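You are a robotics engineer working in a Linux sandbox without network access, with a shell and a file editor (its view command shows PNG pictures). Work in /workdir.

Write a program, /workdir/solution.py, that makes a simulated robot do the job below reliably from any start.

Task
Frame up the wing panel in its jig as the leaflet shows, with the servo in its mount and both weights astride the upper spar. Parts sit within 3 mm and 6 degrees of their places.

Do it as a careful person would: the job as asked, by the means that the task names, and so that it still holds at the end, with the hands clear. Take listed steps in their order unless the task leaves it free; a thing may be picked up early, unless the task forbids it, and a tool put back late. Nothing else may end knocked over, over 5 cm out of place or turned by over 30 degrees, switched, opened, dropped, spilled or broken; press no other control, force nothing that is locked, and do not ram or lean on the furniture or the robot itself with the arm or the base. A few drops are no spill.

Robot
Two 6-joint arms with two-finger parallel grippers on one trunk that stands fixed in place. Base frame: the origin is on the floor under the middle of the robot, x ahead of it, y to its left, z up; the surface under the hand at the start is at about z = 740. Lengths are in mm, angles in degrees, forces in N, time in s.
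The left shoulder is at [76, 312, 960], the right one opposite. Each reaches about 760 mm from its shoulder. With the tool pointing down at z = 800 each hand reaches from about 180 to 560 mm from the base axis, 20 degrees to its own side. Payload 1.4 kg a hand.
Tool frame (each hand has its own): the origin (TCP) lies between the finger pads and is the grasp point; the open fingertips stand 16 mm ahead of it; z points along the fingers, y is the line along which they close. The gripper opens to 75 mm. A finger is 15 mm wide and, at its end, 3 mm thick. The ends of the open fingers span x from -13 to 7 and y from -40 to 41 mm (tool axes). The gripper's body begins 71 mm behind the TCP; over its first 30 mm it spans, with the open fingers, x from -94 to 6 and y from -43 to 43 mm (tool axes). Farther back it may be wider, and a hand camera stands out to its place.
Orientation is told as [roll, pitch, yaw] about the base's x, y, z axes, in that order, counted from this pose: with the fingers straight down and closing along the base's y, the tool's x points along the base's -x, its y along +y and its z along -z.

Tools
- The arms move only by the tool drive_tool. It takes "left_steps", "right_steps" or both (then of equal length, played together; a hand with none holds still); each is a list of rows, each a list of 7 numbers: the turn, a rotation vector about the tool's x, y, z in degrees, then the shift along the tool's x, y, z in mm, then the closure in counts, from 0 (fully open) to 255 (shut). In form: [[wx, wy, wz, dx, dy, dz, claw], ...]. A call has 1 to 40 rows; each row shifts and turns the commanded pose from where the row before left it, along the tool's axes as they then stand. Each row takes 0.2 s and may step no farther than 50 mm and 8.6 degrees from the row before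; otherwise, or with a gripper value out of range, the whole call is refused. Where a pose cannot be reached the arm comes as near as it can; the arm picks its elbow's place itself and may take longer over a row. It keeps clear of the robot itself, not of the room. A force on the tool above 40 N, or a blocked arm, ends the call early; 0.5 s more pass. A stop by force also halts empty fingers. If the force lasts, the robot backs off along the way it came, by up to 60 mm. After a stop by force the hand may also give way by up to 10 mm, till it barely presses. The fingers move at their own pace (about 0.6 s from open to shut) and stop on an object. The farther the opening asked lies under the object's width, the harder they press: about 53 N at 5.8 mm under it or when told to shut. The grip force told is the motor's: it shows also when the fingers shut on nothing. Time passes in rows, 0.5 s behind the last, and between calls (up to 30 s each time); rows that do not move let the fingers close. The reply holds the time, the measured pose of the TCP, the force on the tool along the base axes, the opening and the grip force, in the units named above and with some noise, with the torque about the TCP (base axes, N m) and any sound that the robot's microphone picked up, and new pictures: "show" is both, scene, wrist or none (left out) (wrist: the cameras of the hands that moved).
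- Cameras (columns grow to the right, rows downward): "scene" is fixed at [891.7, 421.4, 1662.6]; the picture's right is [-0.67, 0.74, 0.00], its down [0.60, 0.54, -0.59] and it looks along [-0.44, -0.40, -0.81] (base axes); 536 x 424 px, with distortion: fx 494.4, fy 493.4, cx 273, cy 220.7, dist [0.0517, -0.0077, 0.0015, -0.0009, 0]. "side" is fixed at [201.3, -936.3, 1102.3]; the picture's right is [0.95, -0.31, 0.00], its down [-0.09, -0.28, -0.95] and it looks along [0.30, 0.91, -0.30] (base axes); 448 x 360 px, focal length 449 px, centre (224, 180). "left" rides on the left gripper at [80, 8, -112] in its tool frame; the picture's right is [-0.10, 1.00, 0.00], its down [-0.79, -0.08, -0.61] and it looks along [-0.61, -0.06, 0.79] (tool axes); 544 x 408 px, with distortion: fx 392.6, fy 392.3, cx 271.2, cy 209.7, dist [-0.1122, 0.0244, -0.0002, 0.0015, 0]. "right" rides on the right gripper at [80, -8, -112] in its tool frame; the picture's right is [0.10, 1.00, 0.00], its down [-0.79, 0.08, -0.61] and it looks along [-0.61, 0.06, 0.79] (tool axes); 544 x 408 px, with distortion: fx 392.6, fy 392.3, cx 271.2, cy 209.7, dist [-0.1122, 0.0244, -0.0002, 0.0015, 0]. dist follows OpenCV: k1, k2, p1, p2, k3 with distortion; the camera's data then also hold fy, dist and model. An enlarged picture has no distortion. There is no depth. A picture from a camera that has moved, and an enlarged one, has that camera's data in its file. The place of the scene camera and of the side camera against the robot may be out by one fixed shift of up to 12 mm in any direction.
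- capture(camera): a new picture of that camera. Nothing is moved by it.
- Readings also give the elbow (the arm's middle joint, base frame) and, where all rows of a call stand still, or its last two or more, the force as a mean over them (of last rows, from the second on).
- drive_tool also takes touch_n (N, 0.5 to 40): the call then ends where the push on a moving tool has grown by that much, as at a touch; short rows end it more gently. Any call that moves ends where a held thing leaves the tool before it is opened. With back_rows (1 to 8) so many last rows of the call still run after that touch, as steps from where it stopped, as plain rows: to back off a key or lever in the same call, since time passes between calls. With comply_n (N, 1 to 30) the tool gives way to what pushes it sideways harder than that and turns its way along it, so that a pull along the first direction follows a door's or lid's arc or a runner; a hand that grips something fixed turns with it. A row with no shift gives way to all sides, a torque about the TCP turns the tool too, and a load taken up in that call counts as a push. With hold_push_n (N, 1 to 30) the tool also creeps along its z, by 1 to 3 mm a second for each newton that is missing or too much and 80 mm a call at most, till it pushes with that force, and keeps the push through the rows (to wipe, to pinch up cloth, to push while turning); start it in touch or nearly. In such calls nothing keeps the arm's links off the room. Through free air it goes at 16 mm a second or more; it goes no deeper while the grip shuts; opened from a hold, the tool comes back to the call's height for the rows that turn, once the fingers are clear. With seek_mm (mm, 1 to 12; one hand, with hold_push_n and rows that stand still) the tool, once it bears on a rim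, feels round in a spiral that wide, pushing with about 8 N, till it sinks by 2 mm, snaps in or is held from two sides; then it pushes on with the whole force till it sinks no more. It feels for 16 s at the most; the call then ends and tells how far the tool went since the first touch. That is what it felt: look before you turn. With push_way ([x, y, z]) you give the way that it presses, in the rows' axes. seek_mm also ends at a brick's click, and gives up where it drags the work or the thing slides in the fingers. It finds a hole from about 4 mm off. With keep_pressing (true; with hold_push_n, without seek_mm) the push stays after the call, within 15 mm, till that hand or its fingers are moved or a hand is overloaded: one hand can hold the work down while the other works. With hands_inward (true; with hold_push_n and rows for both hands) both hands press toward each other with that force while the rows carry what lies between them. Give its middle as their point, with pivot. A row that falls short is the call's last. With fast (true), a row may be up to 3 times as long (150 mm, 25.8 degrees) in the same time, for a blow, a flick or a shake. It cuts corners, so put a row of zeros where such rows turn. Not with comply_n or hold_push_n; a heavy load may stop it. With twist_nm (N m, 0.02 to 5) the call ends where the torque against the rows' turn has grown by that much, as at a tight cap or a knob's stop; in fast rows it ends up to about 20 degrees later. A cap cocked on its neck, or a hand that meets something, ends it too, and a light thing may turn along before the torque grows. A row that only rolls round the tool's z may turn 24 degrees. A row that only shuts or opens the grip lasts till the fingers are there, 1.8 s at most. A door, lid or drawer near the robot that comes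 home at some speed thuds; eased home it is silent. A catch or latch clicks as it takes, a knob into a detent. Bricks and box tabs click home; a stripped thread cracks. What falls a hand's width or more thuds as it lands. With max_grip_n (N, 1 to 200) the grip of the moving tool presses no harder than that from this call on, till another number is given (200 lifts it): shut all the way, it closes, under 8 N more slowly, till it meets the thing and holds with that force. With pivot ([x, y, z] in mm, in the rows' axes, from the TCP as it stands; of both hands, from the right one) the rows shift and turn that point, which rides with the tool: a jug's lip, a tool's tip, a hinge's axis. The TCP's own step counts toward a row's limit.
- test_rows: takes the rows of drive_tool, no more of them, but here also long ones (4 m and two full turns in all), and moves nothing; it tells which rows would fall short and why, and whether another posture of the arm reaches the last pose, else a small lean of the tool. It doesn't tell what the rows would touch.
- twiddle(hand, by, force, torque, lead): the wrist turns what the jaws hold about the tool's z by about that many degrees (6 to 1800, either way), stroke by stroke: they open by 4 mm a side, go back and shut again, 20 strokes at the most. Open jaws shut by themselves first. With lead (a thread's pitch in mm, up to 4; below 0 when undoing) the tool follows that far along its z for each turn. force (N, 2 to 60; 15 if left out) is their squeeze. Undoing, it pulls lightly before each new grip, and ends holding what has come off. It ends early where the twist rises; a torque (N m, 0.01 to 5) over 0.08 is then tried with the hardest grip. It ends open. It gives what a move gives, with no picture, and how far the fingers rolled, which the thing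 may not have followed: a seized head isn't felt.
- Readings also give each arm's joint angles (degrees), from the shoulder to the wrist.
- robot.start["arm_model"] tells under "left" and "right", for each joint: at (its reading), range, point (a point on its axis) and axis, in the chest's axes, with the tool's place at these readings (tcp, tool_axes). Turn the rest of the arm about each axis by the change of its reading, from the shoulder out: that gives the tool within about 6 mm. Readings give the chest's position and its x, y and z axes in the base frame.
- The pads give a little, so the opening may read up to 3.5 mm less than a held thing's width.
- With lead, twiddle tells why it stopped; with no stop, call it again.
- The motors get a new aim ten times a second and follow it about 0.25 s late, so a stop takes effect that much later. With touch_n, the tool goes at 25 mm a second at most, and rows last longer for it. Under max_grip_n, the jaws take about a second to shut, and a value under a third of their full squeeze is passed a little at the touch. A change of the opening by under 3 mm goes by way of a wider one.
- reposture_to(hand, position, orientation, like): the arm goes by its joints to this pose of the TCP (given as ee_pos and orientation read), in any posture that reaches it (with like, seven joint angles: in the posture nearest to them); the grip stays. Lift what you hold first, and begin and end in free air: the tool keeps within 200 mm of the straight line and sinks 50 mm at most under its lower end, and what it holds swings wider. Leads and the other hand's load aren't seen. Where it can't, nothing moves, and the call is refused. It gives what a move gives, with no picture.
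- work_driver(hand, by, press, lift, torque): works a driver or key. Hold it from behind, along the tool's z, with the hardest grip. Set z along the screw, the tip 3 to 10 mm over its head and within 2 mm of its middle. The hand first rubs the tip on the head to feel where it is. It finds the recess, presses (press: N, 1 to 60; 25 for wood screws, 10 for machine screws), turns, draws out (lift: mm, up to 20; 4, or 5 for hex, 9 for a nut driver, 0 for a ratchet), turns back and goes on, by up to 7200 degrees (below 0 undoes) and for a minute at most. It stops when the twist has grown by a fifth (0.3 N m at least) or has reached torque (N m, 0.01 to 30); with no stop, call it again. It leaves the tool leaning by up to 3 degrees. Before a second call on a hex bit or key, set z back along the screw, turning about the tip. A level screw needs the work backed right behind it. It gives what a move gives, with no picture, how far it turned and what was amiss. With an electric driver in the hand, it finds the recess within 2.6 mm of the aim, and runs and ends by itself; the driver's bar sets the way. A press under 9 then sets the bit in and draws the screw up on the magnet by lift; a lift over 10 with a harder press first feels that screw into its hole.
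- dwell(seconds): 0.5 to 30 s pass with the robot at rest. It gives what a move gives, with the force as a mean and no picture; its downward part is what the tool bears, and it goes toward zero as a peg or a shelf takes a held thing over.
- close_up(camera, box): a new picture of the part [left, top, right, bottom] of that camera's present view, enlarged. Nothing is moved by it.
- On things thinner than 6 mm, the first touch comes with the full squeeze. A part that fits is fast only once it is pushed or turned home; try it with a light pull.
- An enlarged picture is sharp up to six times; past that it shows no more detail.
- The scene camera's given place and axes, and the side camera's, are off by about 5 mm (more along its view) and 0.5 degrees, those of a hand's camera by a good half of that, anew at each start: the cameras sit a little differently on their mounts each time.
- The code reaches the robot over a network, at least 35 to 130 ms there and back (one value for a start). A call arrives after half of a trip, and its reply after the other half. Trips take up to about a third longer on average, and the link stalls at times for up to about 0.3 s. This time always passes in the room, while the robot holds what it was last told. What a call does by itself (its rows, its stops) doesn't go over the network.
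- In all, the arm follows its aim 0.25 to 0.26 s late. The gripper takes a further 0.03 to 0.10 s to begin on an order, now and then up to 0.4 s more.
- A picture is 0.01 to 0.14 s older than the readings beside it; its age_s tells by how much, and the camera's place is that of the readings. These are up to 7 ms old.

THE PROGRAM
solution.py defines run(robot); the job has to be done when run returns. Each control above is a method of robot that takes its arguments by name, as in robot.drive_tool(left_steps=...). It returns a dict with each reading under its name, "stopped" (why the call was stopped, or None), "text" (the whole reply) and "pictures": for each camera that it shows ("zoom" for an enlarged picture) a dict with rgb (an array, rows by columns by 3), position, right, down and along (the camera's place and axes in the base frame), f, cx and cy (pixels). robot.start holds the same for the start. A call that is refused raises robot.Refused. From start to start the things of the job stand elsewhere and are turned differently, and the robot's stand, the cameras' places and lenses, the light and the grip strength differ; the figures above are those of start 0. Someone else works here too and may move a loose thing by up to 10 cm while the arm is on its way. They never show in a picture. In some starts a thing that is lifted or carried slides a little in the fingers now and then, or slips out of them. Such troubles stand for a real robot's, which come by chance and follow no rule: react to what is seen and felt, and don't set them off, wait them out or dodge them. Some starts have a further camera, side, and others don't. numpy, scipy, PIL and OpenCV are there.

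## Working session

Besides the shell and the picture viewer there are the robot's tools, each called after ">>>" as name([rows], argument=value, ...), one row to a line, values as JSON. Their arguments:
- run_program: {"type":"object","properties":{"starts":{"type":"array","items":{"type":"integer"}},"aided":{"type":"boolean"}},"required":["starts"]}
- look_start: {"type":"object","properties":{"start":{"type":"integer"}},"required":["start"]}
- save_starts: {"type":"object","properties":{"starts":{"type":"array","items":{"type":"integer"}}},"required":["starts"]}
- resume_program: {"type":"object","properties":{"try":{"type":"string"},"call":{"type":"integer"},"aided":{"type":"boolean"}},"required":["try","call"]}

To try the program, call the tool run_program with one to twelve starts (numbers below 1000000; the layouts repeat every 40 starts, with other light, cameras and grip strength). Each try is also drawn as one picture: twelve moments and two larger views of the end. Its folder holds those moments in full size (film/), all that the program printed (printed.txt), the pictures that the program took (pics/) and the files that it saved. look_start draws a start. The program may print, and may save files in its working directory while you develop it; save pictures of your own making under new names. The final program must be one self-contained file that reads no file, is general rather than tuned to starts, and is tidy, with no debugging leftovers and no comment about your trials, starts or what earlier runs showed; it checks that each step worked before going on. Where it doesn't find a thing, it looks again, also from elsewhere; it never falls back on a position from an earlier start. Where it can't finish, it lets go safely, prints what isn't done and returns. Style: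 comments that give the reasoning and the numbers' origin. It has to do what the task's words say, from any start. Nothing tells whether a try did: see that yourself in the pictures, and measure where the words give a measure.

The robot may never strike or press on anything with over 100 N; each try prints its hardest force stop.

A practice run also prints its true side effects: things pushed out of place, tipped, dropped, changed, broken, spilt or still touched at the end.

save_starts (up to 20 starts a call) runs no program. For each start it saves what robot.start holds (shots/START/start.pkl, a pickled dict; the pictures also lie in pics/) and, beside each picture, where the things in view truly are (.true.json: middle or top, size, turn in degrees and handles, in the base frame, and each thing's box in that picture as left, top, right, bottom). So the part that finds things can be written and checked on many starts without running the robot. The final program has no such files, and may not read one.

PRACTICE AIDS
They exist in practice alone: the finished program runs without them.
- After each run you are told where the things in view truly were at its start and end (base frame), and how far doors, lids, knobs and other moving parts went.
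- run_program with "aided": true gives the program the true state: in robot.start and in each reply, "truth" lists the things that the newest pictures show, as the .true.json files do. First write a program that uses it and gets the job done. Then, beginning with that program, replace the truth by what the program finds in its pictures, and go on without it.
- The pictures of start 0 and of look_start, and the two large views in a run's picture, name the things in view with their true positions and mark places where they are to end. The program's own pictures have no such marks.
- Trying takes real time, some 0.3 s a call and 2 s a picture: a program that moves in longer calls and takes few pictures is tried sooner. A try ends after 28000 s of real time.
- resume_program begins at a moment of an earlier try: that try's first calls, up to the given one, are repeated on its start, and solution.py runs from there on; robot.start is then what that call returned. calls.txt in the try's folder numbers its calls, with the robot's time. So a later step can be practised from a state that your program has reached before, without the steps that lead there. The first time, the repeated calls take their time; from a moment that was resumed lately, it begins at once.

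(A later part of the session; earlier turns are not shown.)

```bash
cd /workdir; cat src/30_models* src/35_kinds* src/40_chain*
```

```text
# ======================================================================================
# Models, measured from close-ups.  The jig's frame has its origin on the plate under the
# middle of the fifth rib, x along the chord toward the trailing edge, y toward the root.
# Each part is drawn as it lies in the finished panel, with its origin on its underside.
# ======================================================================================

SLOTS = 152 - 38. * np.arange(9)         # y of the nine ribs, from the root
SPAR_X, CARBON_X = -25., (-55., 32.)
MAT_Z, TABLE_Z = -14., -26.
TABLE_X, TABLE_Y = (-240., 175.), (-800., 640.)      # up to the leaflet, and to the wall at the root end
RACK_X, RACK_SLOTS = 35., 201 + 28. * np.arange(9)     # the rack for ribs, on the mat beyond the root
LANE_X, LANE_Z, LANES = -35., -2., (-222., -259., -296., -333., -370., -414.)      # the rack for strips
HALF_SPAN, FENCE_TOP = 156., 26.


def clip(middle, inner, height):
    """The outlines of a clip's two jaws; their chamfers take a part that is up to 1.6 mm off."""
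    jaw = (inner, 0), (inner + 5, 0), (inner + 5, height), (inner + 1.2, height), (inner, height - 2.5)
    return [[(middle + s * across, z) for across, z in jaw] for s in (-1, 1)]


def rib_clips(y, paint):
    return [prism(jaw, 0, x - 6, x + 6, paint) for jaw in clip(y, 2.4, 7.6) for x in (-43, 55)]


def jig_solid():
    """The jig and the two racks that are fixed beside it."""
    pieces = [box((-102, 122), (-175, 175), (MAT_Z, 0), 'plate')]
    pieces += [jaw for y in SLOTS for jaw in rib_clips(y, 'blue')]
    pieces += [prism(jaw, 1, y - 6, y + 6, 'blue') for jaw in clip(SPAR_X, 4.4, 5.5) for y in (133, -95)]
    for s in (-1, 1):
        pieces += [box(x, (95 * s - 12, 95 * s + 12), (0, 6), 'blue') for x in ((-93.8, -87.8), (101.8, 107.8))]
        fence = (156.8, 0), (164.7, 0), (164.7, FENCE_TOP), (158.9, FENCE_TOP), (156.8, 19)
        pieces.append(prism([(s * y, z) for y, z in fence], 0, -90, 110, 'spruce'))
        pieces.append(box((LANE_X + 100 * s - 6, LANE_X + 100 * s + 6), (-434, -205), (MAT_Z, LANE_Z), 'spruce'))
    pieces += [moved(jaw, at(RACK_X, 0, MAT_Z)) for y in RACK_SLOTS for jaw in rib_clips(y, 'spruce')]
    return union(pieces)


def mat_solid():
    mat = box((-200, 130), (-440, 450), (TABLE_Z, MAT_Z), 'brown')
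    mat.paints[1] = PAINT['mat']
    return mat


RIB_TOP = np.array([(-75, 12.8), (-67, 18.7), (-58.4, 21.7), (-51.6, 24.3), (-40, 27.1), (-29.4, 27.6),
                    (-20.6, 27.6), (-5, 27), (15, 23.7), (28.6, 20.4), (35.4, 18.8), (75, 7.8)])
NOTCH_FLOORS = {CARBON_X[0]: 17.2, SPAR_X: 20., CARBON_X[1]: 13.7}
RECESS_X, RECESS_FLOOR = 5., 18.         # the orange ribs' seat for the mount


def rib_height(x):
    return np.interp(x, *RIB_TOP.T)


def rib_solid(paint):
    """Every notch is 0.8 mm wider than what goes into it."""
    cuts = [(x, 4.4 if x == SPAR_X else 3.4, floor) for x, floor in NOTCH_FLOORS.items()]
    cuts += [(RECESS_X, 16.4, RECESS_FLOOR)] * (paint == 'orange')
    pieces = [[(x, z)] for x, z in RIB_TOP if all(abs(x - middle) > half + .1 for middle, half, _ in cuts)]
    for middle, half, floor in cuts:
        a, b = middle - half, middle + half
        pieces.append([(a, rib_height(a)), (a, floor), (b, floor), (b, rib_height(b))])
    under = [(75, 0), (SPAR_X + 4.4, 0), (SPAR_X + 4.4, 8.3), (SPAR_X - 4.4, 8.3), (SPAR_X - 4.4, 0), (-75, 0)]
    return prism(sum(sorted(pieces), []) + under, 1, -2, 2, paint)


def strip(outline, paint):
    return prism(outline, 1, -HALF_SPAN, HALF_SPAN, paint)


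def mount_solid():
    """A flange 32 x 42 x 3 on a body 32 x 33 x 8, with a hole 12.8 x 23.8."""
    side = [(-16.5, 0), (16.5, 0), (16.5, 8), (21, 8), (21, 11), (-21, 11), (-21, 8), (-16.5, 8)]
    end = [(11.9, 0), (16.5, 0), (16.5, 8), (21, 8), (21, 11), (11.9, 11)]
    return union([prism(side, 0, *x, 'red') for x in ((-16, -6.4), (6.4, 16))]
                 + [prism([(s * y, z) for y, z in end], 0, -6.4, 6.4, 'red') for s in (-1, 1)])


def servo_solid():
    """Body, two tabs, the label, and the hub toward -y with its white horn."""
    hub = [(5.5 * np.cos(a), 5.5 * np.sin(a) - 5.7) for a in np.arange(12) * 30 * DEG]
    return union([box((-6, 6), (-11.5, 11.5), (0, 22.3), 'black'), prism(hub, 2, 22.3, 25.5, 'black'),
                  box((-2.1, 2.1), (-8.3, 7.3), (25.5, 27), 'white'),
                  box((-6.05, -6), (-9.5, 9.5), (3.8, 10.2), 'spruce')]
                 + [box((-6, 6), y, (15.3, 16.8), 'black') for y in ((-16, -11.5), (11.5, 16))])


def weight_solid():
    outline = (-18, 0), (-5, 0), (-5, 10), (5, 10), (5, 0), (18, 0), (18, 26), (-18, 26)
    return prism(outline, 1, -13, 13, 'brass')


def fingers_solid(opening, paint='robot'):
    """The two fingers in the tool's frame: z, x from and to, and thickness, from the tip back."""
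    rings = (16, -8, 5, 2.9), (-15.5, -29.5, 8.5, 6.1), (-57, -47, 9, 23)
    return union([loft([[(x, s * (opening / 2 + y), z) for x, y in ((b, 0), (b, t), (a, .8 * t), (a, 0))]
                        for z, a, b, t in rings], paint) for s in (-1, 1)])


JIG, MAT = jig_solid(), mat_solid()
CLIPS = np.array([(x, y + s, 5) for y in SLOTS for x in (-43, 55) for s in (-5, 5)]
                 + [(SPAR_X + s, y, 4) for y in (133, -95) for s in (-7, 7)]
                 + [(x, y, 4) for x in (-91, 105) for y in (-95, 95)])      # middles of the blue pieces
CHEST_FRONT, CHEST_TOP = 155., 893.      # the plate that bears the shoulders, in the base frame
CHEST = box((-100, CHEST_FRONT + 15), (-465, 465), (825, CHEST_TOP + 5), 'robot')
WRIST = union([box((-50, 12), (-72, 72), (-71, -56), 'robot'), box((-94, 12), (-72, 72), (-100, -71), 'robot'),
               box((-80, -8), (-36, 36), (-270, -100), 'robot')])
FINGERTIP = at(-1.5, 0, 16)              # the middle of the fingers' ends in the tool's frame
FINGER_POINTS = fingers_solid(1e-3).edge_points(1.5)
BODY_POINTS = union([WRIST, box((68, 110), (-30, 30), (-145, -102), 'robot')]).edge_points(25)     # with the camera
HAND_OUTLINE = np.vstack([fingers_solid(40).corners, BODY_POINTS])


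# ======================================================================================
# The kinds of parts: how each may be gripped, and how it may lie.
# ======================================================================================

class Grasp:
    """The tool's pose in a part's frame, the width between the pads, and how second-rate it is."""

    def __init__(self, tool, width, cost):
        self.tool, self.width, self.cost = tool, width, cost

    def fits(self, opening):
        """The pads give, so the opening may read up to 3.5 mm too little."""
        return max(self.width - 4, 2) < opening < self.width + 2


def pinches(point, across, width, cost, leans=range(-45, 46, 15), beyond=0.):
    """Grasps that close across a point (across: 0 along y, 90 along x), with the fingertips so far beyond it."""
    return [Grasp(at(*point, yaw=across + flip) @ at(pitch=lean) @ pose(TOOL_DOWN) @ at(z=beyond) @ inv(FINGERTIP),
                  width, cost + (min(abs(lean), 45) / 30) ** 2 * .6) for flip in (0, 180) for lean in leans]


class Kind:
    """hue: the name of its colour test.  reversible: it fits either way round.  kg: what the arm has to bear."""

    def __init__(self, name, solid, hue, grasps, reversible=False, kg=0.):
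        self.name, self.solid, self.hue, self.reversible, self.kg = name, solid, hue, reversible, kg
        self.grasps = sorted(grasps, key=lambda grasp: grasp.cost)
        low, high = solid.corners.min(0), solid.corners.max(0)
        self.size, self.middle = high - low, (high + low) / 2
        self.corners = box(*zip(low, high), 'unknown').corners
        self.outline = box(*zip(low, high), 'unknown').edge_points(20)
        self.guided = self.corners[:4]     # the points that meet the guides


class Rib(Kind):
    LYING = spread([2.5, .2, .5], [1.5, .5, .2])     # its play in a pair of clips
    SEATED = spread([2, .1, .3], [.5, .3, .15])      # and over the lower spar
    ASKEW = spread([6, 3, 2], [3, 2, 3])             # how far off it may be if it has not gone in
    GUESSED, GUESSES = spread(5, 4), 10              # how far off a guess from its outline is, and how many to try
    WEIGHTS = 1., .7                                 # how much a miss in x and y matters as it goes in
    SWING = 1.5                                      # degrees that move its far end across its guide
    RESTS = at(), at(roll=90), at(roll=-90)
    SKEW = .2                                        # degrees by which it may lie askew between the pads

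    def __init__(self, paint):
        # Held ahead of its middle, the nose is in the camera's view.  Beside a fence the grip must be shallow.
        grasps = [grasp for x, far in ((-28, 0), (-12, .3)) for z in (14, 17, 20, 23)
                  for grasp in pinches((x, 0, z), 0, 4, far + ((z - 14) / 7) ** 2, range(-45, 16, 15))]
        super().__init__(paint + ' rib', rib_solid(paint), 'wood', grasps)
        self.guided = np.array([(-43., 0, 0), (55, 0, 0)])


class Strip(Kind):
    LYING = spread([.1, .5, .5], [1.5, 1.5, .3])
    SEATED = spread([.05, .5, .15], [.5, .6, .2])
    ASKEW = spread([1.2, 6, 1], 3)
    GUESSED, GUESSES = spread([.5, 2, 1.5], [3, 8, 1]), 6
    WEIGHTS = 1., .8
    SWING = .7
    RESTS = at(),
    SKEW = .5

    def __init__(self, name, outline, paint, reversible=False):
        # The fingers go down between two ribs, and as deep as the place allows.
        width = np.ptp(np.array(outline)[:, 0])
        grasps = [grasp for y in (-95, -57, -19, 19, 57, 95) for z in (-2, 0, 1.5, 3, 4.5)
                  for grasp in pinches((0, y, z), 90, width, (y / 65) ** 2 + .25 * (z + 2))]
        super().__init__(name, prism(outline, 1, -HALF_SPAN, HALF_SPAN, paint), 'dark' if paint == 'black' else 'wood',
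                         grasps, reversible)


class Block(Kind):
    LYING = spread(1.5, 1.)
    SEATED = spread([.7, .7, 2], [.7, 1.2, .3])
    ASKEW = spread(6, 3.5)
    GUESSED, GUESSES = spread(7, 2.5), 14
    WEIGHTS = 1., 1.
    SWING = 3.
    RESTS = at(), at(pitch=90), at(pitch=-90), at(roll=90), at(roll=-90), at(roll=180)
    SKEW = 1.


ALL_ROUND = range(-180, 180, 15)
BALSA_RIB, BROWN_RIB, ORANGE_RIB = Rib('balsa'), Rib('brown'), Rib('orange')
SPRUCE_SPAR = Strip('spruce spar', [(-4, 0), (4, 0), (4, 8), (-4, 8)], 'spruce', reversible=True)
CARBON_SPAR = Strip('carbon spar', [(-3, 0), (3, 0), (3, 6), (-3, 6)], 'black', reversible=True)
LEADING_EDGE = Strip('leading edge', [(-4, 0), (6, 0), (6, 12.6), (0, 10.2), (-4, 7.2), (-6, 3.5)], 'balsa')
TRAILING_EDGE = Strip('trailing edge', [(-13, 0), (13, 0), (13, 1.8), (-13, 7.8)], 'balsa')
MOUNT = Block('mount', mount_solid(), 'red', reversible=True, grasps=(
    pinches((0, 0, 7), 90, 32, 0, ALL_ROUND, 4) + pinches((0, 0, 7), 90, 32, .7, ALL_ROUND, 1)
    + pinches((0, 0, 9.5), 0, 42, 1, range(-30, 31, 15), 4)))
# In its mount the servo can only be held above its tabs; the tabs' ends serve to stand it up.
SERVO = Block('servo', servo_solid(), 'dark', grasps=(
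    pinches((0, 0, 20), 90, 12, 0, beyond=9) + pinches((0, 0, 20), 90, 12, .5, beyond=3)
    + pinches((0, 0, 20), 90, 12, 1.5, beyond=1.5)
    + pinches((0, 0, 16), 0, 32, 1, ALL_ROUND, 4) + pinches((0, 0, 16), 0, 32, 2, ALL_ROUND, .5)))
WEIGHT = Block('weight', weight_solid(), 'brass', reversible=True, kg=.19, grasps=(
    pinches((0, 0, 15), 90, 36, 0, ALL_ROUND, 3) + pinches((0, 0, 18), 0, 26, .3, ALL_ROUND, 4)))
KIT = {BALSA_RIB: 5, BROWN_RIB: 2, ORANGE_RIB: 2, SPRUCE_SPAR: 2, CARBON_SPAR: 2, LEADING_EDGE: 1, TRAILING_EDGE: 1,
       MOUNT: 1, SERVO: 1, WEIGHT: 2}

# ======================================================================================
# Kinematics, and a filter that learns where the hands truly are from pictures of the jig.
# ======================================================================================

JOINTS = [0, 1, 3, 4, 5, 6]              # the readings' third entry is no joint


class Chain:
    """An arm's kinematics in the base frame, from robot.start['arm_model']; angles in degrees."""

    MASSES = np.array([1.5, 1., .5, .4, .7])      # kg, upper arm to gripper; only ratios matter

    def __init__(self, model, chest):
        self.zero = np.array(model['at'])[JOINTS]
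        self.low, self.high = np.array(model['range'])[JOINTS].T
        self.points = np.array(model['point'])[JOINTS] + chest
        self.axes = np.array(model['axis'])[JOINTS]
        self.axes /= np.linalg.norm(self.axes, axis=1, keepdims=True)
        self.tool = pose(Rotation.from_matrix(np.array(model['tool_axes']).T).as_matrix(), model['tcp'] + chest)

    def forward(self, q):
        """The tool's pose, and a point on and the direction of each joint's axis."""
        R, p = np.eye(3), np.zeros(3)
        points, axes = np.zeros((6, 3)), np.zeros((6, 3))
        for i, (point, axis) in enumerate(zip(self.points, self.axes)):
            points[i], axes[i] = R @ point + p, R @ axis
            R = R @ turn(axis * (q[i] - self.zero[i]) * DEG)
            p = points[i] - R @ point
        return pose(R, p) @ self.tool, points, axes

    def pose(self, q):
        return self.forward(q)[0]

    def jacobian(self, q):
        """The tool's pose and its twist (in its own frame) per degree of each joint."""
        T, points, axes = self.forward(q)
        R = T[:3, :3]
        return T, np.vstack([(axes @ R).T, (np.cross(axes, T[:3, 3] - points) @ R).T]) * DEG

    def torques(self, q):
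        """Gravity's torque on each joint in N m; the joints give way in proportion to it."""
        T, points, axes = self.forward(q)
        middles = np.vstack([(points[1:4] + points[2:5]) / 2, points[5], apply(T, (-44, 0, -95))])
        torques = np.zeros(6)
        for j in range(1, 5):
            moment = self.MASSES[j - 1:] @ (middles[j - 1:] - points[j])
            torques[j] = (axes[j, 1] * moment[0] - axes[j, 0] * moment[1]) * 9.81e-3
        return torques

    def guess(self, T):
        """An elbow-up posture that faces the pose, to start the solver from."""
        q = np.array([self.zero[0], 30., 85., 60., 90., 0.])
        wrist = apply(T, (-44, 0, -165)) - self.points[0]
        now = self.points[3] - self.points[0]
        q[0] += self.axes[0, 2] * np.degrees(np.arctan2(wrist[1], wrist[0]) - np.arctan2(now[1], now[0]))
        left = self.pose(q)[:3, :3].T @ T[:3, :3]
        sense = (self.tool[:3, :3].T @ self.axes[5])[2]
        q[5] = np.sign(sense) * np.degrees(np.arctan2(left[1, 0] - left[0, 1], left[0, 0] + left[1, 1]))
        return q

    def solve(self, T, q=None):
        """The joints that come nearest to a pose, and how far off (mm) that leaves the tool."""
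        q = self.guess(T) if q is None else np.array(q, float)
        lever = np.array([200., 200., 200., 1., 1., 1.])
        for _ in range(25):
            now, J = self.jacobian(q)
            miss, J = to_twist(inv(now) @ T) * lever, J * lever[:, None]
            if np.linalg.norm(miss) < .005:
                break
            step = np.linalg.solve(J.T @ J + .002 * np.eye(6), J.T @ miss)
            q = np.clip(q + step * min(1, 20 / max(abs(step).max(), 1e-9)), self.low, self.high)
            q[2] = max(q[2], 18)           # the elbow is straight at 14 degrees
        return q, np.linalg.norm(miss)

    def ease(self, q):
        """Degrees left to the nearest joint limit or to a nearly straight elbow."""
        return min((q - self.low).min(), (self.high - q).min(), (q[2] - 28) / 2)


class Calibration:
    """Kalman filter for the jig's place and each arm's errors.

    true joint = reading + offset + flex * gravity torque + slack.  Slack stands for play and
    whatever else the model lacks: it is forgotten as the joints move on.  The camera sits on
    the hand with an error of its own.
    """

    OFFSET, FLEX, SLACK, MOUNT = (np.arange(6) + 6 * k for k in range(4))
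    SLACK_DEGREES = np.array([.15, .15, .2, .2, .12, .12])

    def __init__(self):
        self.jig = at(470, -85, 766)       # in the base frame; the search begins in the middle of the arms' reach
        self.first = {'left': 6, 'right': 30}
        # Sizes of the errors: from the robot's description; flex in degrees per N m, as fitted.
        arm = np.r_[1.5, 1.5, 2., 2., 2., 2.5, 1e-3, .1, .15, .4, .6, 1e-3, self.SLACK_DEGREES,
                    [.35 * DEG] * 3, [2.] * 3]
        self.cov = np.diag(np.r_[.05 * DEG, .05 * DEG, 3 * DEG, 50, 60, 2, arm, arm] ** 2)
        self.state = np.zeros(54)
        for first in self.first.values():
            self.state[first + self.FLEX] = 0, .05, .4, .45, .8, 0

    def part(self, side, which):
        return self.state[self.first[side] + which]

    def true_joints(self, side, chain, q):
        return (q + self.part(side, self.OFFSET) + self.part(side, self.SLACK)
                + self.part(side, self.FLEX) * chain.torques(q))

    def drift(self, side, travel):
        """Lets the slack fade after the joints have moved by so many degrees."""
        i = self.first[side] + self.SLACK
        keep = np.exp(-travel / 25 - .25 * min(travel, 1.))
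        self.state[i] *= keep
        self.cov[i] *= keep
        self.cov[:, i] *= keep
        self.cov[i, i] += (1 - keep ** 2) * self.SLACK_DEGREES ** 2

    def camera(self, side, chain, mount, q):
        """The camera's pose in the jig's frame, and its twist per unit of the state."""
        tool, J = chain.jacobian(self.true_joints(side, chain, q))
        mount = mount @ from_twist(self.part(side, self.MOUNT))
        T, J = inv(self.jig) @ tool @ mount, adjoint(inv(mount)) @ J
        H, first = np.zeros((6, 54)), self.first[side]
        H[:, :6] = -adjoint(inv(T))
        H[:, first + self.OFFSET] = H[:, first + self.SLACK] = J
        H[:, first + self.FLEX] = J * chain.torques(q)
        H[:, first + self.MOUNT] = np.eye(6)
        return T, H

    def update(self, H, miss, information):
        """Takes in a measured twist; its information matrix may be singular."""
        gain = self.cov @ H.T @ np.linalg.solve(np.eye(6) + information @ H @ self.cov @ H.T, information)
        self.state += gain @ miss
        self.cov -= gain @ H @ self.cov
        self.cov = (self.cov + self.cov.T) / 2
        self.jig = self.jig @ from_twist(self.state[:6])
        self.state[:6] = 0
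```

```bash
cd /workdir; cat src/50_arm* src/60_cell*
```

```text
# ======================================================================================
# Moving.  Friction acts joint by joint, so the arms are steered in joint space.
# ======================================================================================

SAFE_Z = 60.                             # 15 mm over the tallest thing in the finished panel


class Trouble(Exception):
    """A step did not go as planned."""


class Missing(Trouble):
    """A step cannot be done, so trying again is no use."""


class Arm:
    """One arm.  Poses given to it are true poses of the tool in the jig's frame."""

    LAG = np.array([.12, .5, .25, .25, .2, .12])   # degrees by which friction makes a joint trail its aim
    STIFFNESS = np.array([80., 80., 80., 10., 10., 10.]) * DEG      # N m a degree, from pressing on the bench

    def __init__(self, robot, side, calibration):
        start = robot.start
        self.robot, self.side, self.calibration = robot, side, calibration
        self.sign = 1 if side == 'left' else -1      # of y on this arm's side
        self.chain = Chain(start['arm_model'][side], np.array([0., 0., start['chest position'][2]]).round())
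        self.q = np.array(start[side + '_joint angles'])[JOINTS]
        self.aim = self.note(start)        # the commanded pose, from which the next row steps
        self.aimed = self.q.copy()
        self.leads = np.array([-self.LAG, self.LAG])      # of the aim over each joint, falling and rising
        self.lens = start['pictures'][side]
        self.mount = inv(self.aim) @ View(self.lens).told
        self.claw, self.load, self.move, self.parked = 0, None, None, False

    def note(self, reply):
        read = at(*reply[self.side + '_ee_pos'], *reply[self.side + '_orientation']) @ pose(TOOL_DOWN)
        q = self.chain.solve(read, np.array(reply[self.side + '_joint angles'])[JOINTS])[0]
        self.calibration.drift(self.side, abs(q - self.q).max())
        self.q, self.opening = q, reply[self.side + '_gripper_width']
        return read

    def tool(self, q=None):
        q = self.calibration.true_joints(self.side, self.chain, self.q if q is None else q)
        return inv(self.calibration.jig) @ self.chain.pose(q)

    def camera_mount(self):
        return self.mount @ from_twist(self.calibration.part(self.side, Calibration.MOUNT))

    def joints_for(self, T, near=None):
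        """The readings at which the tool truly has this pose, or None if it is out of reach."""
        q, miss = self.chain.solve(self.calibration.jig @ T, near)
        if miss > .2:
            return None
        reading = q
        for _ in range(2):
            reading = reading + q - self.calibration.true_joints(self.side, self.chain, reading)
        return reading

    def ease(self, T):
        """Degrees to spare at this pose; below zero if it is out of reach, or by the wall or the parked arm."""
        place = apply(self.calibration.jig, T[:3, 3])
        barred = (np.linalg.norm(place - self.chain.points[1]) > 740 or apply(T, BODY_POINTS)[:, 1].max() > TABLE_Y[1] - 15
                  or T[1, 3] * self.sign < -250)
        q = None if barred else self.joints_for(T)
        return -9. if q is None else self.chain.ease(q)

    def headroom(self, T, floor=SAFE_Z, load=None):
        """By how much the hand and its load pass over the floor, the robot's chest and the leaflet."""
        points = apply(T, HAND_OUTLINE if load is None else np.vstack([HAND_OUTLINE, load]))
        in_base = apply(self.calibration.jig, points)
        over_chest = np.where(in_base[:, 0] < CHEST_FRONT + 22, in_base[:, 2] - CHEST_TOP - 22, 1e3)
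        over_leaflet = np.where(abs(points[:, 1]) < 250, points[:, 2] - TABLE_Z - 2.4 * (points[:, 0] - 185), 1e3)
        return min(points[:, 2].min() - floor, over_chest.min(), over_leaflet.min())

    def raised(self, T):
        """The pose, lifted as far as it needs for travelling with the present load."""
        load = None if self.load is None else apply(self.load.T, self.load.kind.outline)
        return shifted(T, UP * max(0, -self.headroom(T, load=load)))

    def play(self, aims, claw=None, **options):
        """Drives through joint aims, one row each; claw: one count, or one for each aim."""
        self.parked, rows = False, []
        for q, self.claw in zip(aims, np.broadcast_to(self.claw if claw is None else claw, len(aims))):
            T = self.chain.pose(q)
            distance, angle = gap(self.aim, T)
            for left in range(int(max(distance / 48, angle / 8)) + 1, 0, -1):      # a row's limits
                step = to_twist(inv(self.aim) @ T) / left
                turn_by, shift = (step[:3] / DEG).round(2), step[3:].round(1)      # the robot takes no finer steps
                self.aim = self.aim @ pose(turn(turn_by * DEG), shift)
                rows.append([*turn_by.tolist(), *shift.tolist(), int(self.claw)])
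        self.aimed = np.array(aims[-1])
        for first in range(0, len(rows), 40):
            reply = self.robot.drive_tool(**{self.side + '_steps': rows[first:first + 40]}, **options)
            read = self.note(reply)
            if reply['stopped'] or first + 40 >= len(rows) and gap(read, self.aim)[0] > 35:
                # The rest was not played: the command now stands about where the tool is.
                self.aim, self.aimed = read, self.q.copy()
                raise Trouble(f'the {self.side} arm stopped short: {reply["stopped"]}')

    def strain(self, q, force):
        """Degrees by which the aims must lie beyond the joints to bear the load and push with a force (N).

        The wrist is far softer than the arm, so merely aiming deeper would also push sideways.
        """
        T, J = self.chain.jacobian(q)
        force = force + UP * 9.81 * (self.load.kind.kg if self.load else 0)
        return force @ T[:3, :3] @ (J[3:] - cross_matrix(FINGERTIP[:3, 3]) @ J[:3]) / DEG / 1e3 / self.STIFFNESS

    def follow(self, path, claw=None, free=True, forces=None):
        """Plays a path with each joint's aim led by its friction lag; in free air it learns these leads."""
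        aims, where, turned = [], self.q.copy(), self.q.copy()
        lead, sense = np.clip(self.aimed - self.q - self.strain(self.q, 0), *self.leads), np.zeros(6)
        for q, force in zip(path, np.zeros(len(path)) if forces is None else forces):
            moves = abs(q - where) > .05
            turned = np.where(moves & (np.sign(q - where) != sense), where, turned)
            sense, where = np.where(moves, np.sign(q - where), sense), np.where(moves, q, where)
            lead = np.choose(sense.astype(int) + 1, (self.leads[0], lead, self.leads[1]))
            aims.append(where + lead + self.strain(q, force))
        self.play(aims, claw)
        if free:                           # a stop scatters by 0.15 degrees, so each one counts for a fifth
            miss = np.clip(where - self.q, -.5, .5) * (abs(where - turned) > .3)
            self.leads += miss * np.where(np.array([[-1], [1]]) == sense, .2, .07)
            self.leads.sort(0)

    def line(self, start, T, pace):
        """Joints from the start joints along a straight line to a pose; pace: mm a row."""
        A, path = self.tool(start), [start]
        twist, rows = to_twist(inv(A) @ T), int(gap(A, T)[0] / pace) + 1
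        for share in np.arange(1, rows + 1) / rows:
            path.append(self.joints_for(A @ from_twist(twist * share), path[-1]))
            if path[-1] is None:
                raise Trouble(f'the {self.side} arm cannot reach {T[:3, 3].round()}')
        return path[1:]

    def crossing(self, start, goal, pace):
        """Joints for the way between two raised postures.

        The tool turns as the joints do, which keeps them in range.  Its point goes in a straight
        line, under an arch where the hand or its load needs one.
        """
        A, B = self.tool(start), self.tool(goal)
        distance, angle = gap(A, B)
        rows = int(np.ceil(max(distance / pace, max(angle, abs(goal - start).max()) / 5) * 1.5 + .5))
        shares = .5 - .5 * np.cos(np.pi * np.arange(1, rows) / rows)
        joints = [start + (goal - start) * share for share in shares]
        poses = [pose(self.tool(q)[:3, :3], A[:3, 3] + (B - A)[:3, 3] * share) for q, share in zip(joints, shares)]
        lifts = [self.raised(T)[2, 3] - T[2, 3] for T in poses]
        arch = [max(lift - 15 * abs(i - k) for k, lift in enumerate(lifts)) for i in range(len(lifts))]
        on_line = [self.joints_for(shifted(T, UP * lift), q) for T, lift, q in zip(poses, arch, joints)]
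        return [q if found is None else found for q, found in zip(joints, on_line)] + [goal]

    def travel(self, T, opening=None):
        """Straight up, across, and straight down to the pose."""
        top = self.joints_for(self.raised(T))
        if top is None:
            raise Trouble(f'the {self.side} arm cannot reach {T[:3, 3].round()}')
        here = self.tool()
        lift = self.raised(here)[2, 3] - here[2, 3]
        path = self.line(self.q, shifted(here, min(lift, 12) * UP), 3)      # gently out of a clip or from between parts
        path += self.line(path[-1], self.raised(here), 12) if lift > 12 else []
        clear = len(path)                  # the fingers change their opening only from here on
        path += self.crossing(path[-1], top, 40 if self.load is None else 30)
        path += self.line(top, shifted(T, 4 * UP), 10) if self.raised(T)[2, 3] > T[2, 3] + 4 else []
        path += self.line(path[-1], T, 2.1)
        self.follow(path, [self.claw] * clear + [self.claw_for(opening)] * (len(path) - clear))

    def slide(self, T, pace=3., opening=None, free=True):
        """A short, straight and slow move."""
        self.follow(self.line(self.q, T, pace), self.claw_for(opening), free)

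    def route(self, poses, pace):
        """Joints along straight lines through poses."""
        path = [self.q]
        for T in poses:
            path += self.line(path[-1], T, pace)
        return path[1:]

    def claw_for(self, opening):
        """The gripper's counts for an opening, as measured; None keeps it as it is."""
        if opening is None:
            return self.claw
        return int(round(np.interp(opening, (0, 12.3, 28, 51.1, 75), (255, 215, 160, 80, 0))))

    def rest(self, claw, **options):
        """Moves the fingers only.  With each aim in the middle of its friction band, the hand does not creep."""
        self.play([self.q + self.leads.mean(0)] * 3, claw, **options)

    def grip(self):
        """25 N holds a weight ten times over and spares the balsa."""
        try:
            self.rest(255, max_grip_n=25)
        except Trouble:                    # the first touch on a thin part is hard, and may stop the fingers
            self.rest(255, max_grip_n=25)

    def release(self, opening):
        self.load = None
        self.rest(self.claw_for(opening))
        if self.opening > opening + 2:     # the fingers swing wide at first, and may have shut on a clip
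            self.rest(self.claw_for(self.opening + 6))

    def park(self):
        """Out of the other arm's way, with the camera looking between the open fingers at the jig from the side."""
        if not self.parked:
            self.travel(at(-150, 400 * self.sign, 170, 0, -40, -43 * self.sign) @ pose(TOOL_DOWN), 75)
            self.parked = True



# ======================================================================================
# The work cell: what lies where, and looking at it with the hands' cameras.
# ======================================================================================

class Thing:
    """A part.  Its pose T is in the jig's frame, in the tool's while a hand holds it, and None while it is lost."""

    def __init__(self, kind, T=None):
        self.kind, self.T = kind, T
        self.holder, self.placed, self.last_seen = None, False, None

    def where(self):
        return self.T if self.holder is None else self.holder.tool() @ self.T

    def middle(self):
        return apply(self.where(), self.kind.middle)

    def square(self):
        """The pads square a held part up and centre it; it can only slide and turn between them."""
        nominal = self.holder.move.grasp.tool @ FINGERTIP
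        slid = to_twist(inv(nominal) @ inv(self.T) @ FINGERTIP) * (0, 1, 0, 1, 0, 1)
        self.T = FINGERTIP @ inv(nominal @ from_twist(slid))

    def lose(self):
        self.last_seen = self.middle()
        if self.holder is not None:
            self.holder.load = None
        self.T, self.holder, self.placed = None, None, False


class Shot:
    """A hand camera's picture, with the camera's pose in the jig's frame and that pose's covariance."""

    def __init__(self, arm, zoom=1., toward=(0., 0.)):
        height, width = arm.lens['rgb'].shape[:2]
        half = np.array([width, height]) / 2 / zoom
        middle = np.clip(np.array(toward) * arm.lens['f'] + (arm.lens['cx'], arm.lens['cy']),
                         half, (width, height) - half)
        frame = np.r_[middle - half, middle + half].round().astype(int).tolist()
        self.arm, self.view = arm, View(arm.robot.close_up(camera=arm.side, box=frame)['pictures']['zoom'])
        arm.q = arm.chain.solve(self.view.told @ inv(arm.mount), arm.q)[0]
        self.refresh()

    def refresh(self):
        calibration = self.arm.calibration
        self.T, self.H = calibration.camera(self.arm.side, self.arm.chain, self.arm.mount, self.arm.q)
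        self.cov = self.H @ calibration.cov @ self.H.T

    def pixels(self, points):
        return self.view.project(apply(inv(self.T), points))

    def ground(self, pixels, z):
        """Where the rays through pixels meet the level z."""
        rays = self.view.rays(pixels) @ self.T[:3, :3].T
        return self.T[:3, 3] + rays * (z - self.T[2, 3]) / np.minimum(rays[..., 2:], -.05)


class Relief:
    """The height of solids round a point, as drawn from far above at two pixels a millimetre."""

    def __init__(self, things, middle):
        far = 1e5
        view = View(dict(rgb=np.zeros((720, 720, 3)), f=2 * far, cx=360, cy=360, position=(*middle[:2], far),
                         right=(1, 0, 0), down=(0, -1, 0), along=(0, 0, -1)))
        nearness = Drawing(view, [(solid, inv(view.told) @ T) for solid, T in things], -UP).nearness
        self.middle = np.array(middle[:2])
        self.grown = {0: np.maximum(far - 1 / np.maximum(nearness, .5 / far), TABLE_Z).astype(np.float32)}

    def under(self, points, margin=0.):
        """The greatest height within the margin round each point."""
        if margin not in self.grown:
            size = int(4 * margin) + 1
            self.grown[margin] = cv2.dilate(self.grown[0], np.ones((size, size)))
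        column, row = np.clip((points[:, :2] - self.middle) * (2, -2) + 360.5, 0, 719).astype(int).T
        return self.grown[margin][row, column]

    def clearance(self, points, margin=0.):
        return (points[:, 2] - self.under(points, margin)).min()


def floored(information, degrees, mm):
    """Information that claims no more than this accuracy."""
    return np.linalg.solve(np.eye(6) + information @ spread(degrees, mm), information)


def likelier(plain, other):
    """Of two sightings the plainer one, unless the other explains clearly more."""
    return other if other.merit() > plain.merit() + 8 + .05 * plain.count else plain


class Cell:
    def __init__(self, robot):
        self.calibration = Calibration()
        self.arms = self.left, self.right = [Arm(robot, side, self.calibration) for side in ('left', 'right')]
        self.things = []

    def other(self, arm):
        return self.left if arm is self.right else self.right

    def take_turn(self, arm):
        """The arms work one at a time, and the idle one looks on."""
        if not self.other(arm).parked:
            self.other(arm).park()
            self.look(self.other(arm), 1.8, (0, 0, 0))      # its close-ups need a good first guess
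        return arm

    def lying(self, without=None):
        return [(t.kind.solid, t.T) for t in self.things if t.T is not None and not t.holder and t is not without]

    def relief(self, middle, without=None):
        return Relief([(JIG, np.eye(4)), (MAT, np.eye(4))] + self.lying(without), middle)

    def backdrop(self, shot, without=None, camera=None):
        """All that is known to be about, but for one thing or the jig, as the camera sees it."""
        into = inv(shot.T if camera is None else camera)
        bench = [(MAT, np.eye(4)), (CHEST, inv(self.calibration.jig))] + [(JIG, np.eye(4))] * (without is not JIG)
        things = [(solid, into @ T) for solid, T in bench + self.lying(without)]
        for arm in self.arms:
            tool = inv(shot.T) @ arm.tool()
            things += [(fingers_solid(arm.opening), tool), (WRIST, tool)]
            if arm.load is not None and arm.load is not without:
                things.append((arm.load.kind.solid, tool @ arm.load.T))
        return Drawing(shot.view, things, into[:3, 2])

    def learn_from_jig(self, shot):
        """Corrects the calibration by what the picture shows of the jig; False if it shows too little."""
        seen, view = inv(shot.T), shot.view
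        cov = carried(shot.T, shot.cov) + spread(.03, .15)
        best = Sighting(seen, cov)
        if np.trace(shot.cov[3:, 3:]) < 12 ** 2:
            best = track(self.backdrop(shot, JIG), JIG, seen, 2 * cov)
        if not best.good(.6, 60):          # too far out for the edges: begin with the blue clips
            red, blue, light = view.hues()
            spots = np.array([patch.mean(0) for patch in blobs((blue - red > .55) & (light > 25), 6)])
            if len(spots) >= 6:
                for T in match_spots(view, spots, CLIPS, seen, 1.5 * cov + carried(shot.T, spread(1, 2))):
                    other = track(self.backdrop(shot, JIG, inv(T)), JIG, T, spread(.7, 1.5))
                    best = max(best, other, key=Sighting.merit) if best.count else other
        if not best.good(.6, 60):
            return False
        information = floored(best.information, .03, .1)
        back = adjoint(inv(best.T))
        self.calibration.update(shot.H, to_twist(seen @ inv(best.T)), back.T @ information @ back)
        shot.refresh()
        return True

    def learn_from_fingers(self, arm):
        """Finds the open fingers in the hand's own camera, which tells how that camera sits on the hand."""
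        shot, seen = Shot(arm, 2., (0, .08)), inv(arm.camera_mount())
        backdrop = Drawing(shot.view, [(WRIST, seen)], shot.T[2, :3])
        best = track(backdrop, fingers_solid(arm.opening, 'black'), seen, spread(.5, 2.5))
        if best.good(.6, 80):
            H, back = np.zeros_like(shot.H), adjoint(inv(best.T))
            H[:, self.calibration.first[arm.side] + Calibration.MOUNT] = np.eye(6)
            self.calibration.update(H, to_twist(seen @ inv(best.T)), back.T @ floored(best.information, 1, .2) @ back)
        return best.good(.6, 80)

    def look(self, arm, zoom=1., toward=None):
        """A picture, enlarged toward a point of the jig's frame if one is given."""
        if toward is not None:
            toward = apply(inv(arm.tool() @ arm.camera_mount()), toward)
        shot = Shot(arm, zoom, (0., 0.) if toward is None else toward[:2] / toward[2])
        shot.sees_jig = self.learn_from_jig(shot)
        return shot

    def vantage(self, point, distance, yaws, lean=-10):
        """An arm, and a pose from which its camera has the point above the fingers; earlier yaws are preferred."""
        options = [(abs(pitch - lean) / 20 + rank / 2 + arm.parked, arm, yaw, pitch) for arm in self.arms
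                   for rank, yaw in enumerate(yaws) for pitch in range(-40, 41, 10)]
        for _, arm, yaw, pitch in sorted(options, key=lambda option: option[0]):
            spot = apply(arm.mount, distance * np.array([0, -.26, .965]))
            T = at(*point, yaw=yaw) @ at(pitch=pitch) @ pose(TOOL_DOWN) @ at(*-spot)
            eye, target = apply(self.calibration.jig, [(T @ arm.mount)[:3, 3], point])
            past_chest = np.interp(CHEST_TOP, (target[2], eye[2]), (target[0], eye[0])) > CHEST_FRONT + 25
            if past_chest and arm.headroom(T) > -10 and arm.ease(T) > 4:
                return arm, T
        raise Trouble(f'no hand can look at {np.round(point)}')

    def look_at(self, point, distance, zoom=1., yaws=(0, 30, -30, 60, -60, 90, -90), lean=-10):
        arm, T = self.vantage(point, distance, yaws, lean)
        self.take_turn(arm).travel(T, 0)
        return self.look(arm, zoom, point)

    def sight(self, shot, backdrop, kind, T, cov):
        """Tracks a part expected at T in the jig's frame, allowing for the camera's own uncertainty."""
        seen = inv(shot.T) @ T
        sighting = track(backdrop, kind.solid, seen, cov + carried(inv(seen), shot.cov))
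        sighting.T = shot.T @ sighting.T
        return sighting

    def locate(self, shot, thing, share=.5):
        """Updates a lying part's pose; False if it isn't seen about where it was."""
        kind, backdrop = thing.kind, self.backdrop(shot, thing)
        sighting = self.sight(shot, backdrop, kind, thing.T, kind.LYING)
        # A rib seen edge-on tells little of its height, so it is taken to stand as it did if that fits.
        if isinstance(kind, Block) or not sighting.good(share):
            sighting = likelier(sighting, self.sight(shot, backdrop, kind, thing.T, kind.ASKEW))
        if sighting.good(share):
            thing.T = sighting.T
        return sighting.good(share)

    def locate_at(self, shot, thing, place):
        """Likewise for a part that should be in a place, but may have stayed on its guides."""
        kind, backdrop = thing.kind, self.backdrop(shot, thing)
        sighting = likelier(self.sight(shot, backdrop, kind, place.T, kind.SEATED),
                            self.sight(shot, backdrop, kind, thing.T, kind.ASKEW))
        if sighting.good(.6, 40):
            thing.T = sighting.T
        return sighting.good(.6, 40)

    def look_on(self, arm, thing):
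        """The idle hand's picture of a part, enlarged as far as leaves a margin round it."""
        onlooker = self.other(arm)
        eye, middle = (onlooker.tool() @ onlooker.camera_mount())[:3, 3], thing.middle()
        sideways = np.cross(UP, middle - eye) / np.linalg.norm((middle - eye)[:2])
        width = np.ptp(apply(thing.where(), thing.kind.corners) @ sideways)
        return self.look(onlooker, np.clip(1.38 * np.linalg.norm(middle - eye) / max(width + 110, 190), 1.5, 5), middle)

    def sight_load(self, shot, thing, covs, told):
        """Fits the held part; covs and told (what to keep of the correction) are twists about the fingertips."""
        T, tips = thing.where(), thing.holder.tool() @ FINGERTIP
        backdrop = self.backdrop(shot, thing)
        sighting = reduce(likelier, [track(backdrop, thing.kind.solid, inv(shot.T) @ T, carried(inv(T) @ tips, cov))
                                     for cov in covs])
        if sighting.good(.5, 15):
            slip = to_twist(inv(tips) @ shot.T @ sighting.T @ inv(T) @ tips) * told
            thing.T = FINGERTIP @ from_twist(slip) @ inv(FINGERTIP) @ thing.T
        return sighting.good(.5, 15)

    def watch_load(self, arm, from_side=True):
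        """Updates the pose of the hand and of the part in it.

        The hand's own camera looks along the pads, so it tells how the part lies across them.
        How the part has slid between them shows only from the side.
        """
        thing, across = arm.load, np.array([1, 0, 1, 0, 1, 0])
        thing.square()
        skew = spread([thing.kind.SKEW, 2, thing.kind.SKEW], [1.5, .5, 1.5])
        seen = self.sight_load(self.look(arm), thing, [skew], across)
        if from_side:
            slides = [spread([.1, degrees, .1], [mm, .15, mm]) for degrees, mm in ((1.5, 1.2), (8, 5))]
            seen |= self.sight_load(self.look_on(arm, thing), thing, slides, 1 - across)
            if not seen:
                raise Trouble(f'the {thing.kind.name} is not seen in the fingers')

    def find_jig(self):
        """Both hands look at the jig from a few sides, which gives its place and the errors of their joints."""
        calibration = self.calibration
        self.left.park()
        for x, y in (340, -110), (380, -20), (300, -200), (420, -150), (280, 30):
            self.right.travel(inv(calibration.jig) @ at(x, y, 960) @ pose(TOOL_DOWN), 36)
            if self.look(self.right).sees_jig:
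                break
        else:
            raise Trouble('the jig was not found')
        for arm, looks in ((self.right, ((-60, -30, 80, 0), (-30, -50, 80, 70), (-90, -90, 130, -20))),
                           (self.left, ((-100, 150, 120, -15), (-70, 150, 90, -70), (-90, 120, 80, 10)))):
            seen, knows_fingers = 0, False
            for x, y, z, yaw in looks:
                if seen < 2 or not knows_fingers:
                    self.take_turn(arm).travel(at(x, y, z, 0, -15, yaw) @ pose(TOOL_DOWN), 36)
                    knows_fingers = knows_fingers or self.learn_from_fingers(arm)
                    seen += self.look(arm).sees_jig
            if not seen or not knows_fingers:
                raise Trouble(f'the {arm.side} camera could not be matched to the jig and the fingers')
```

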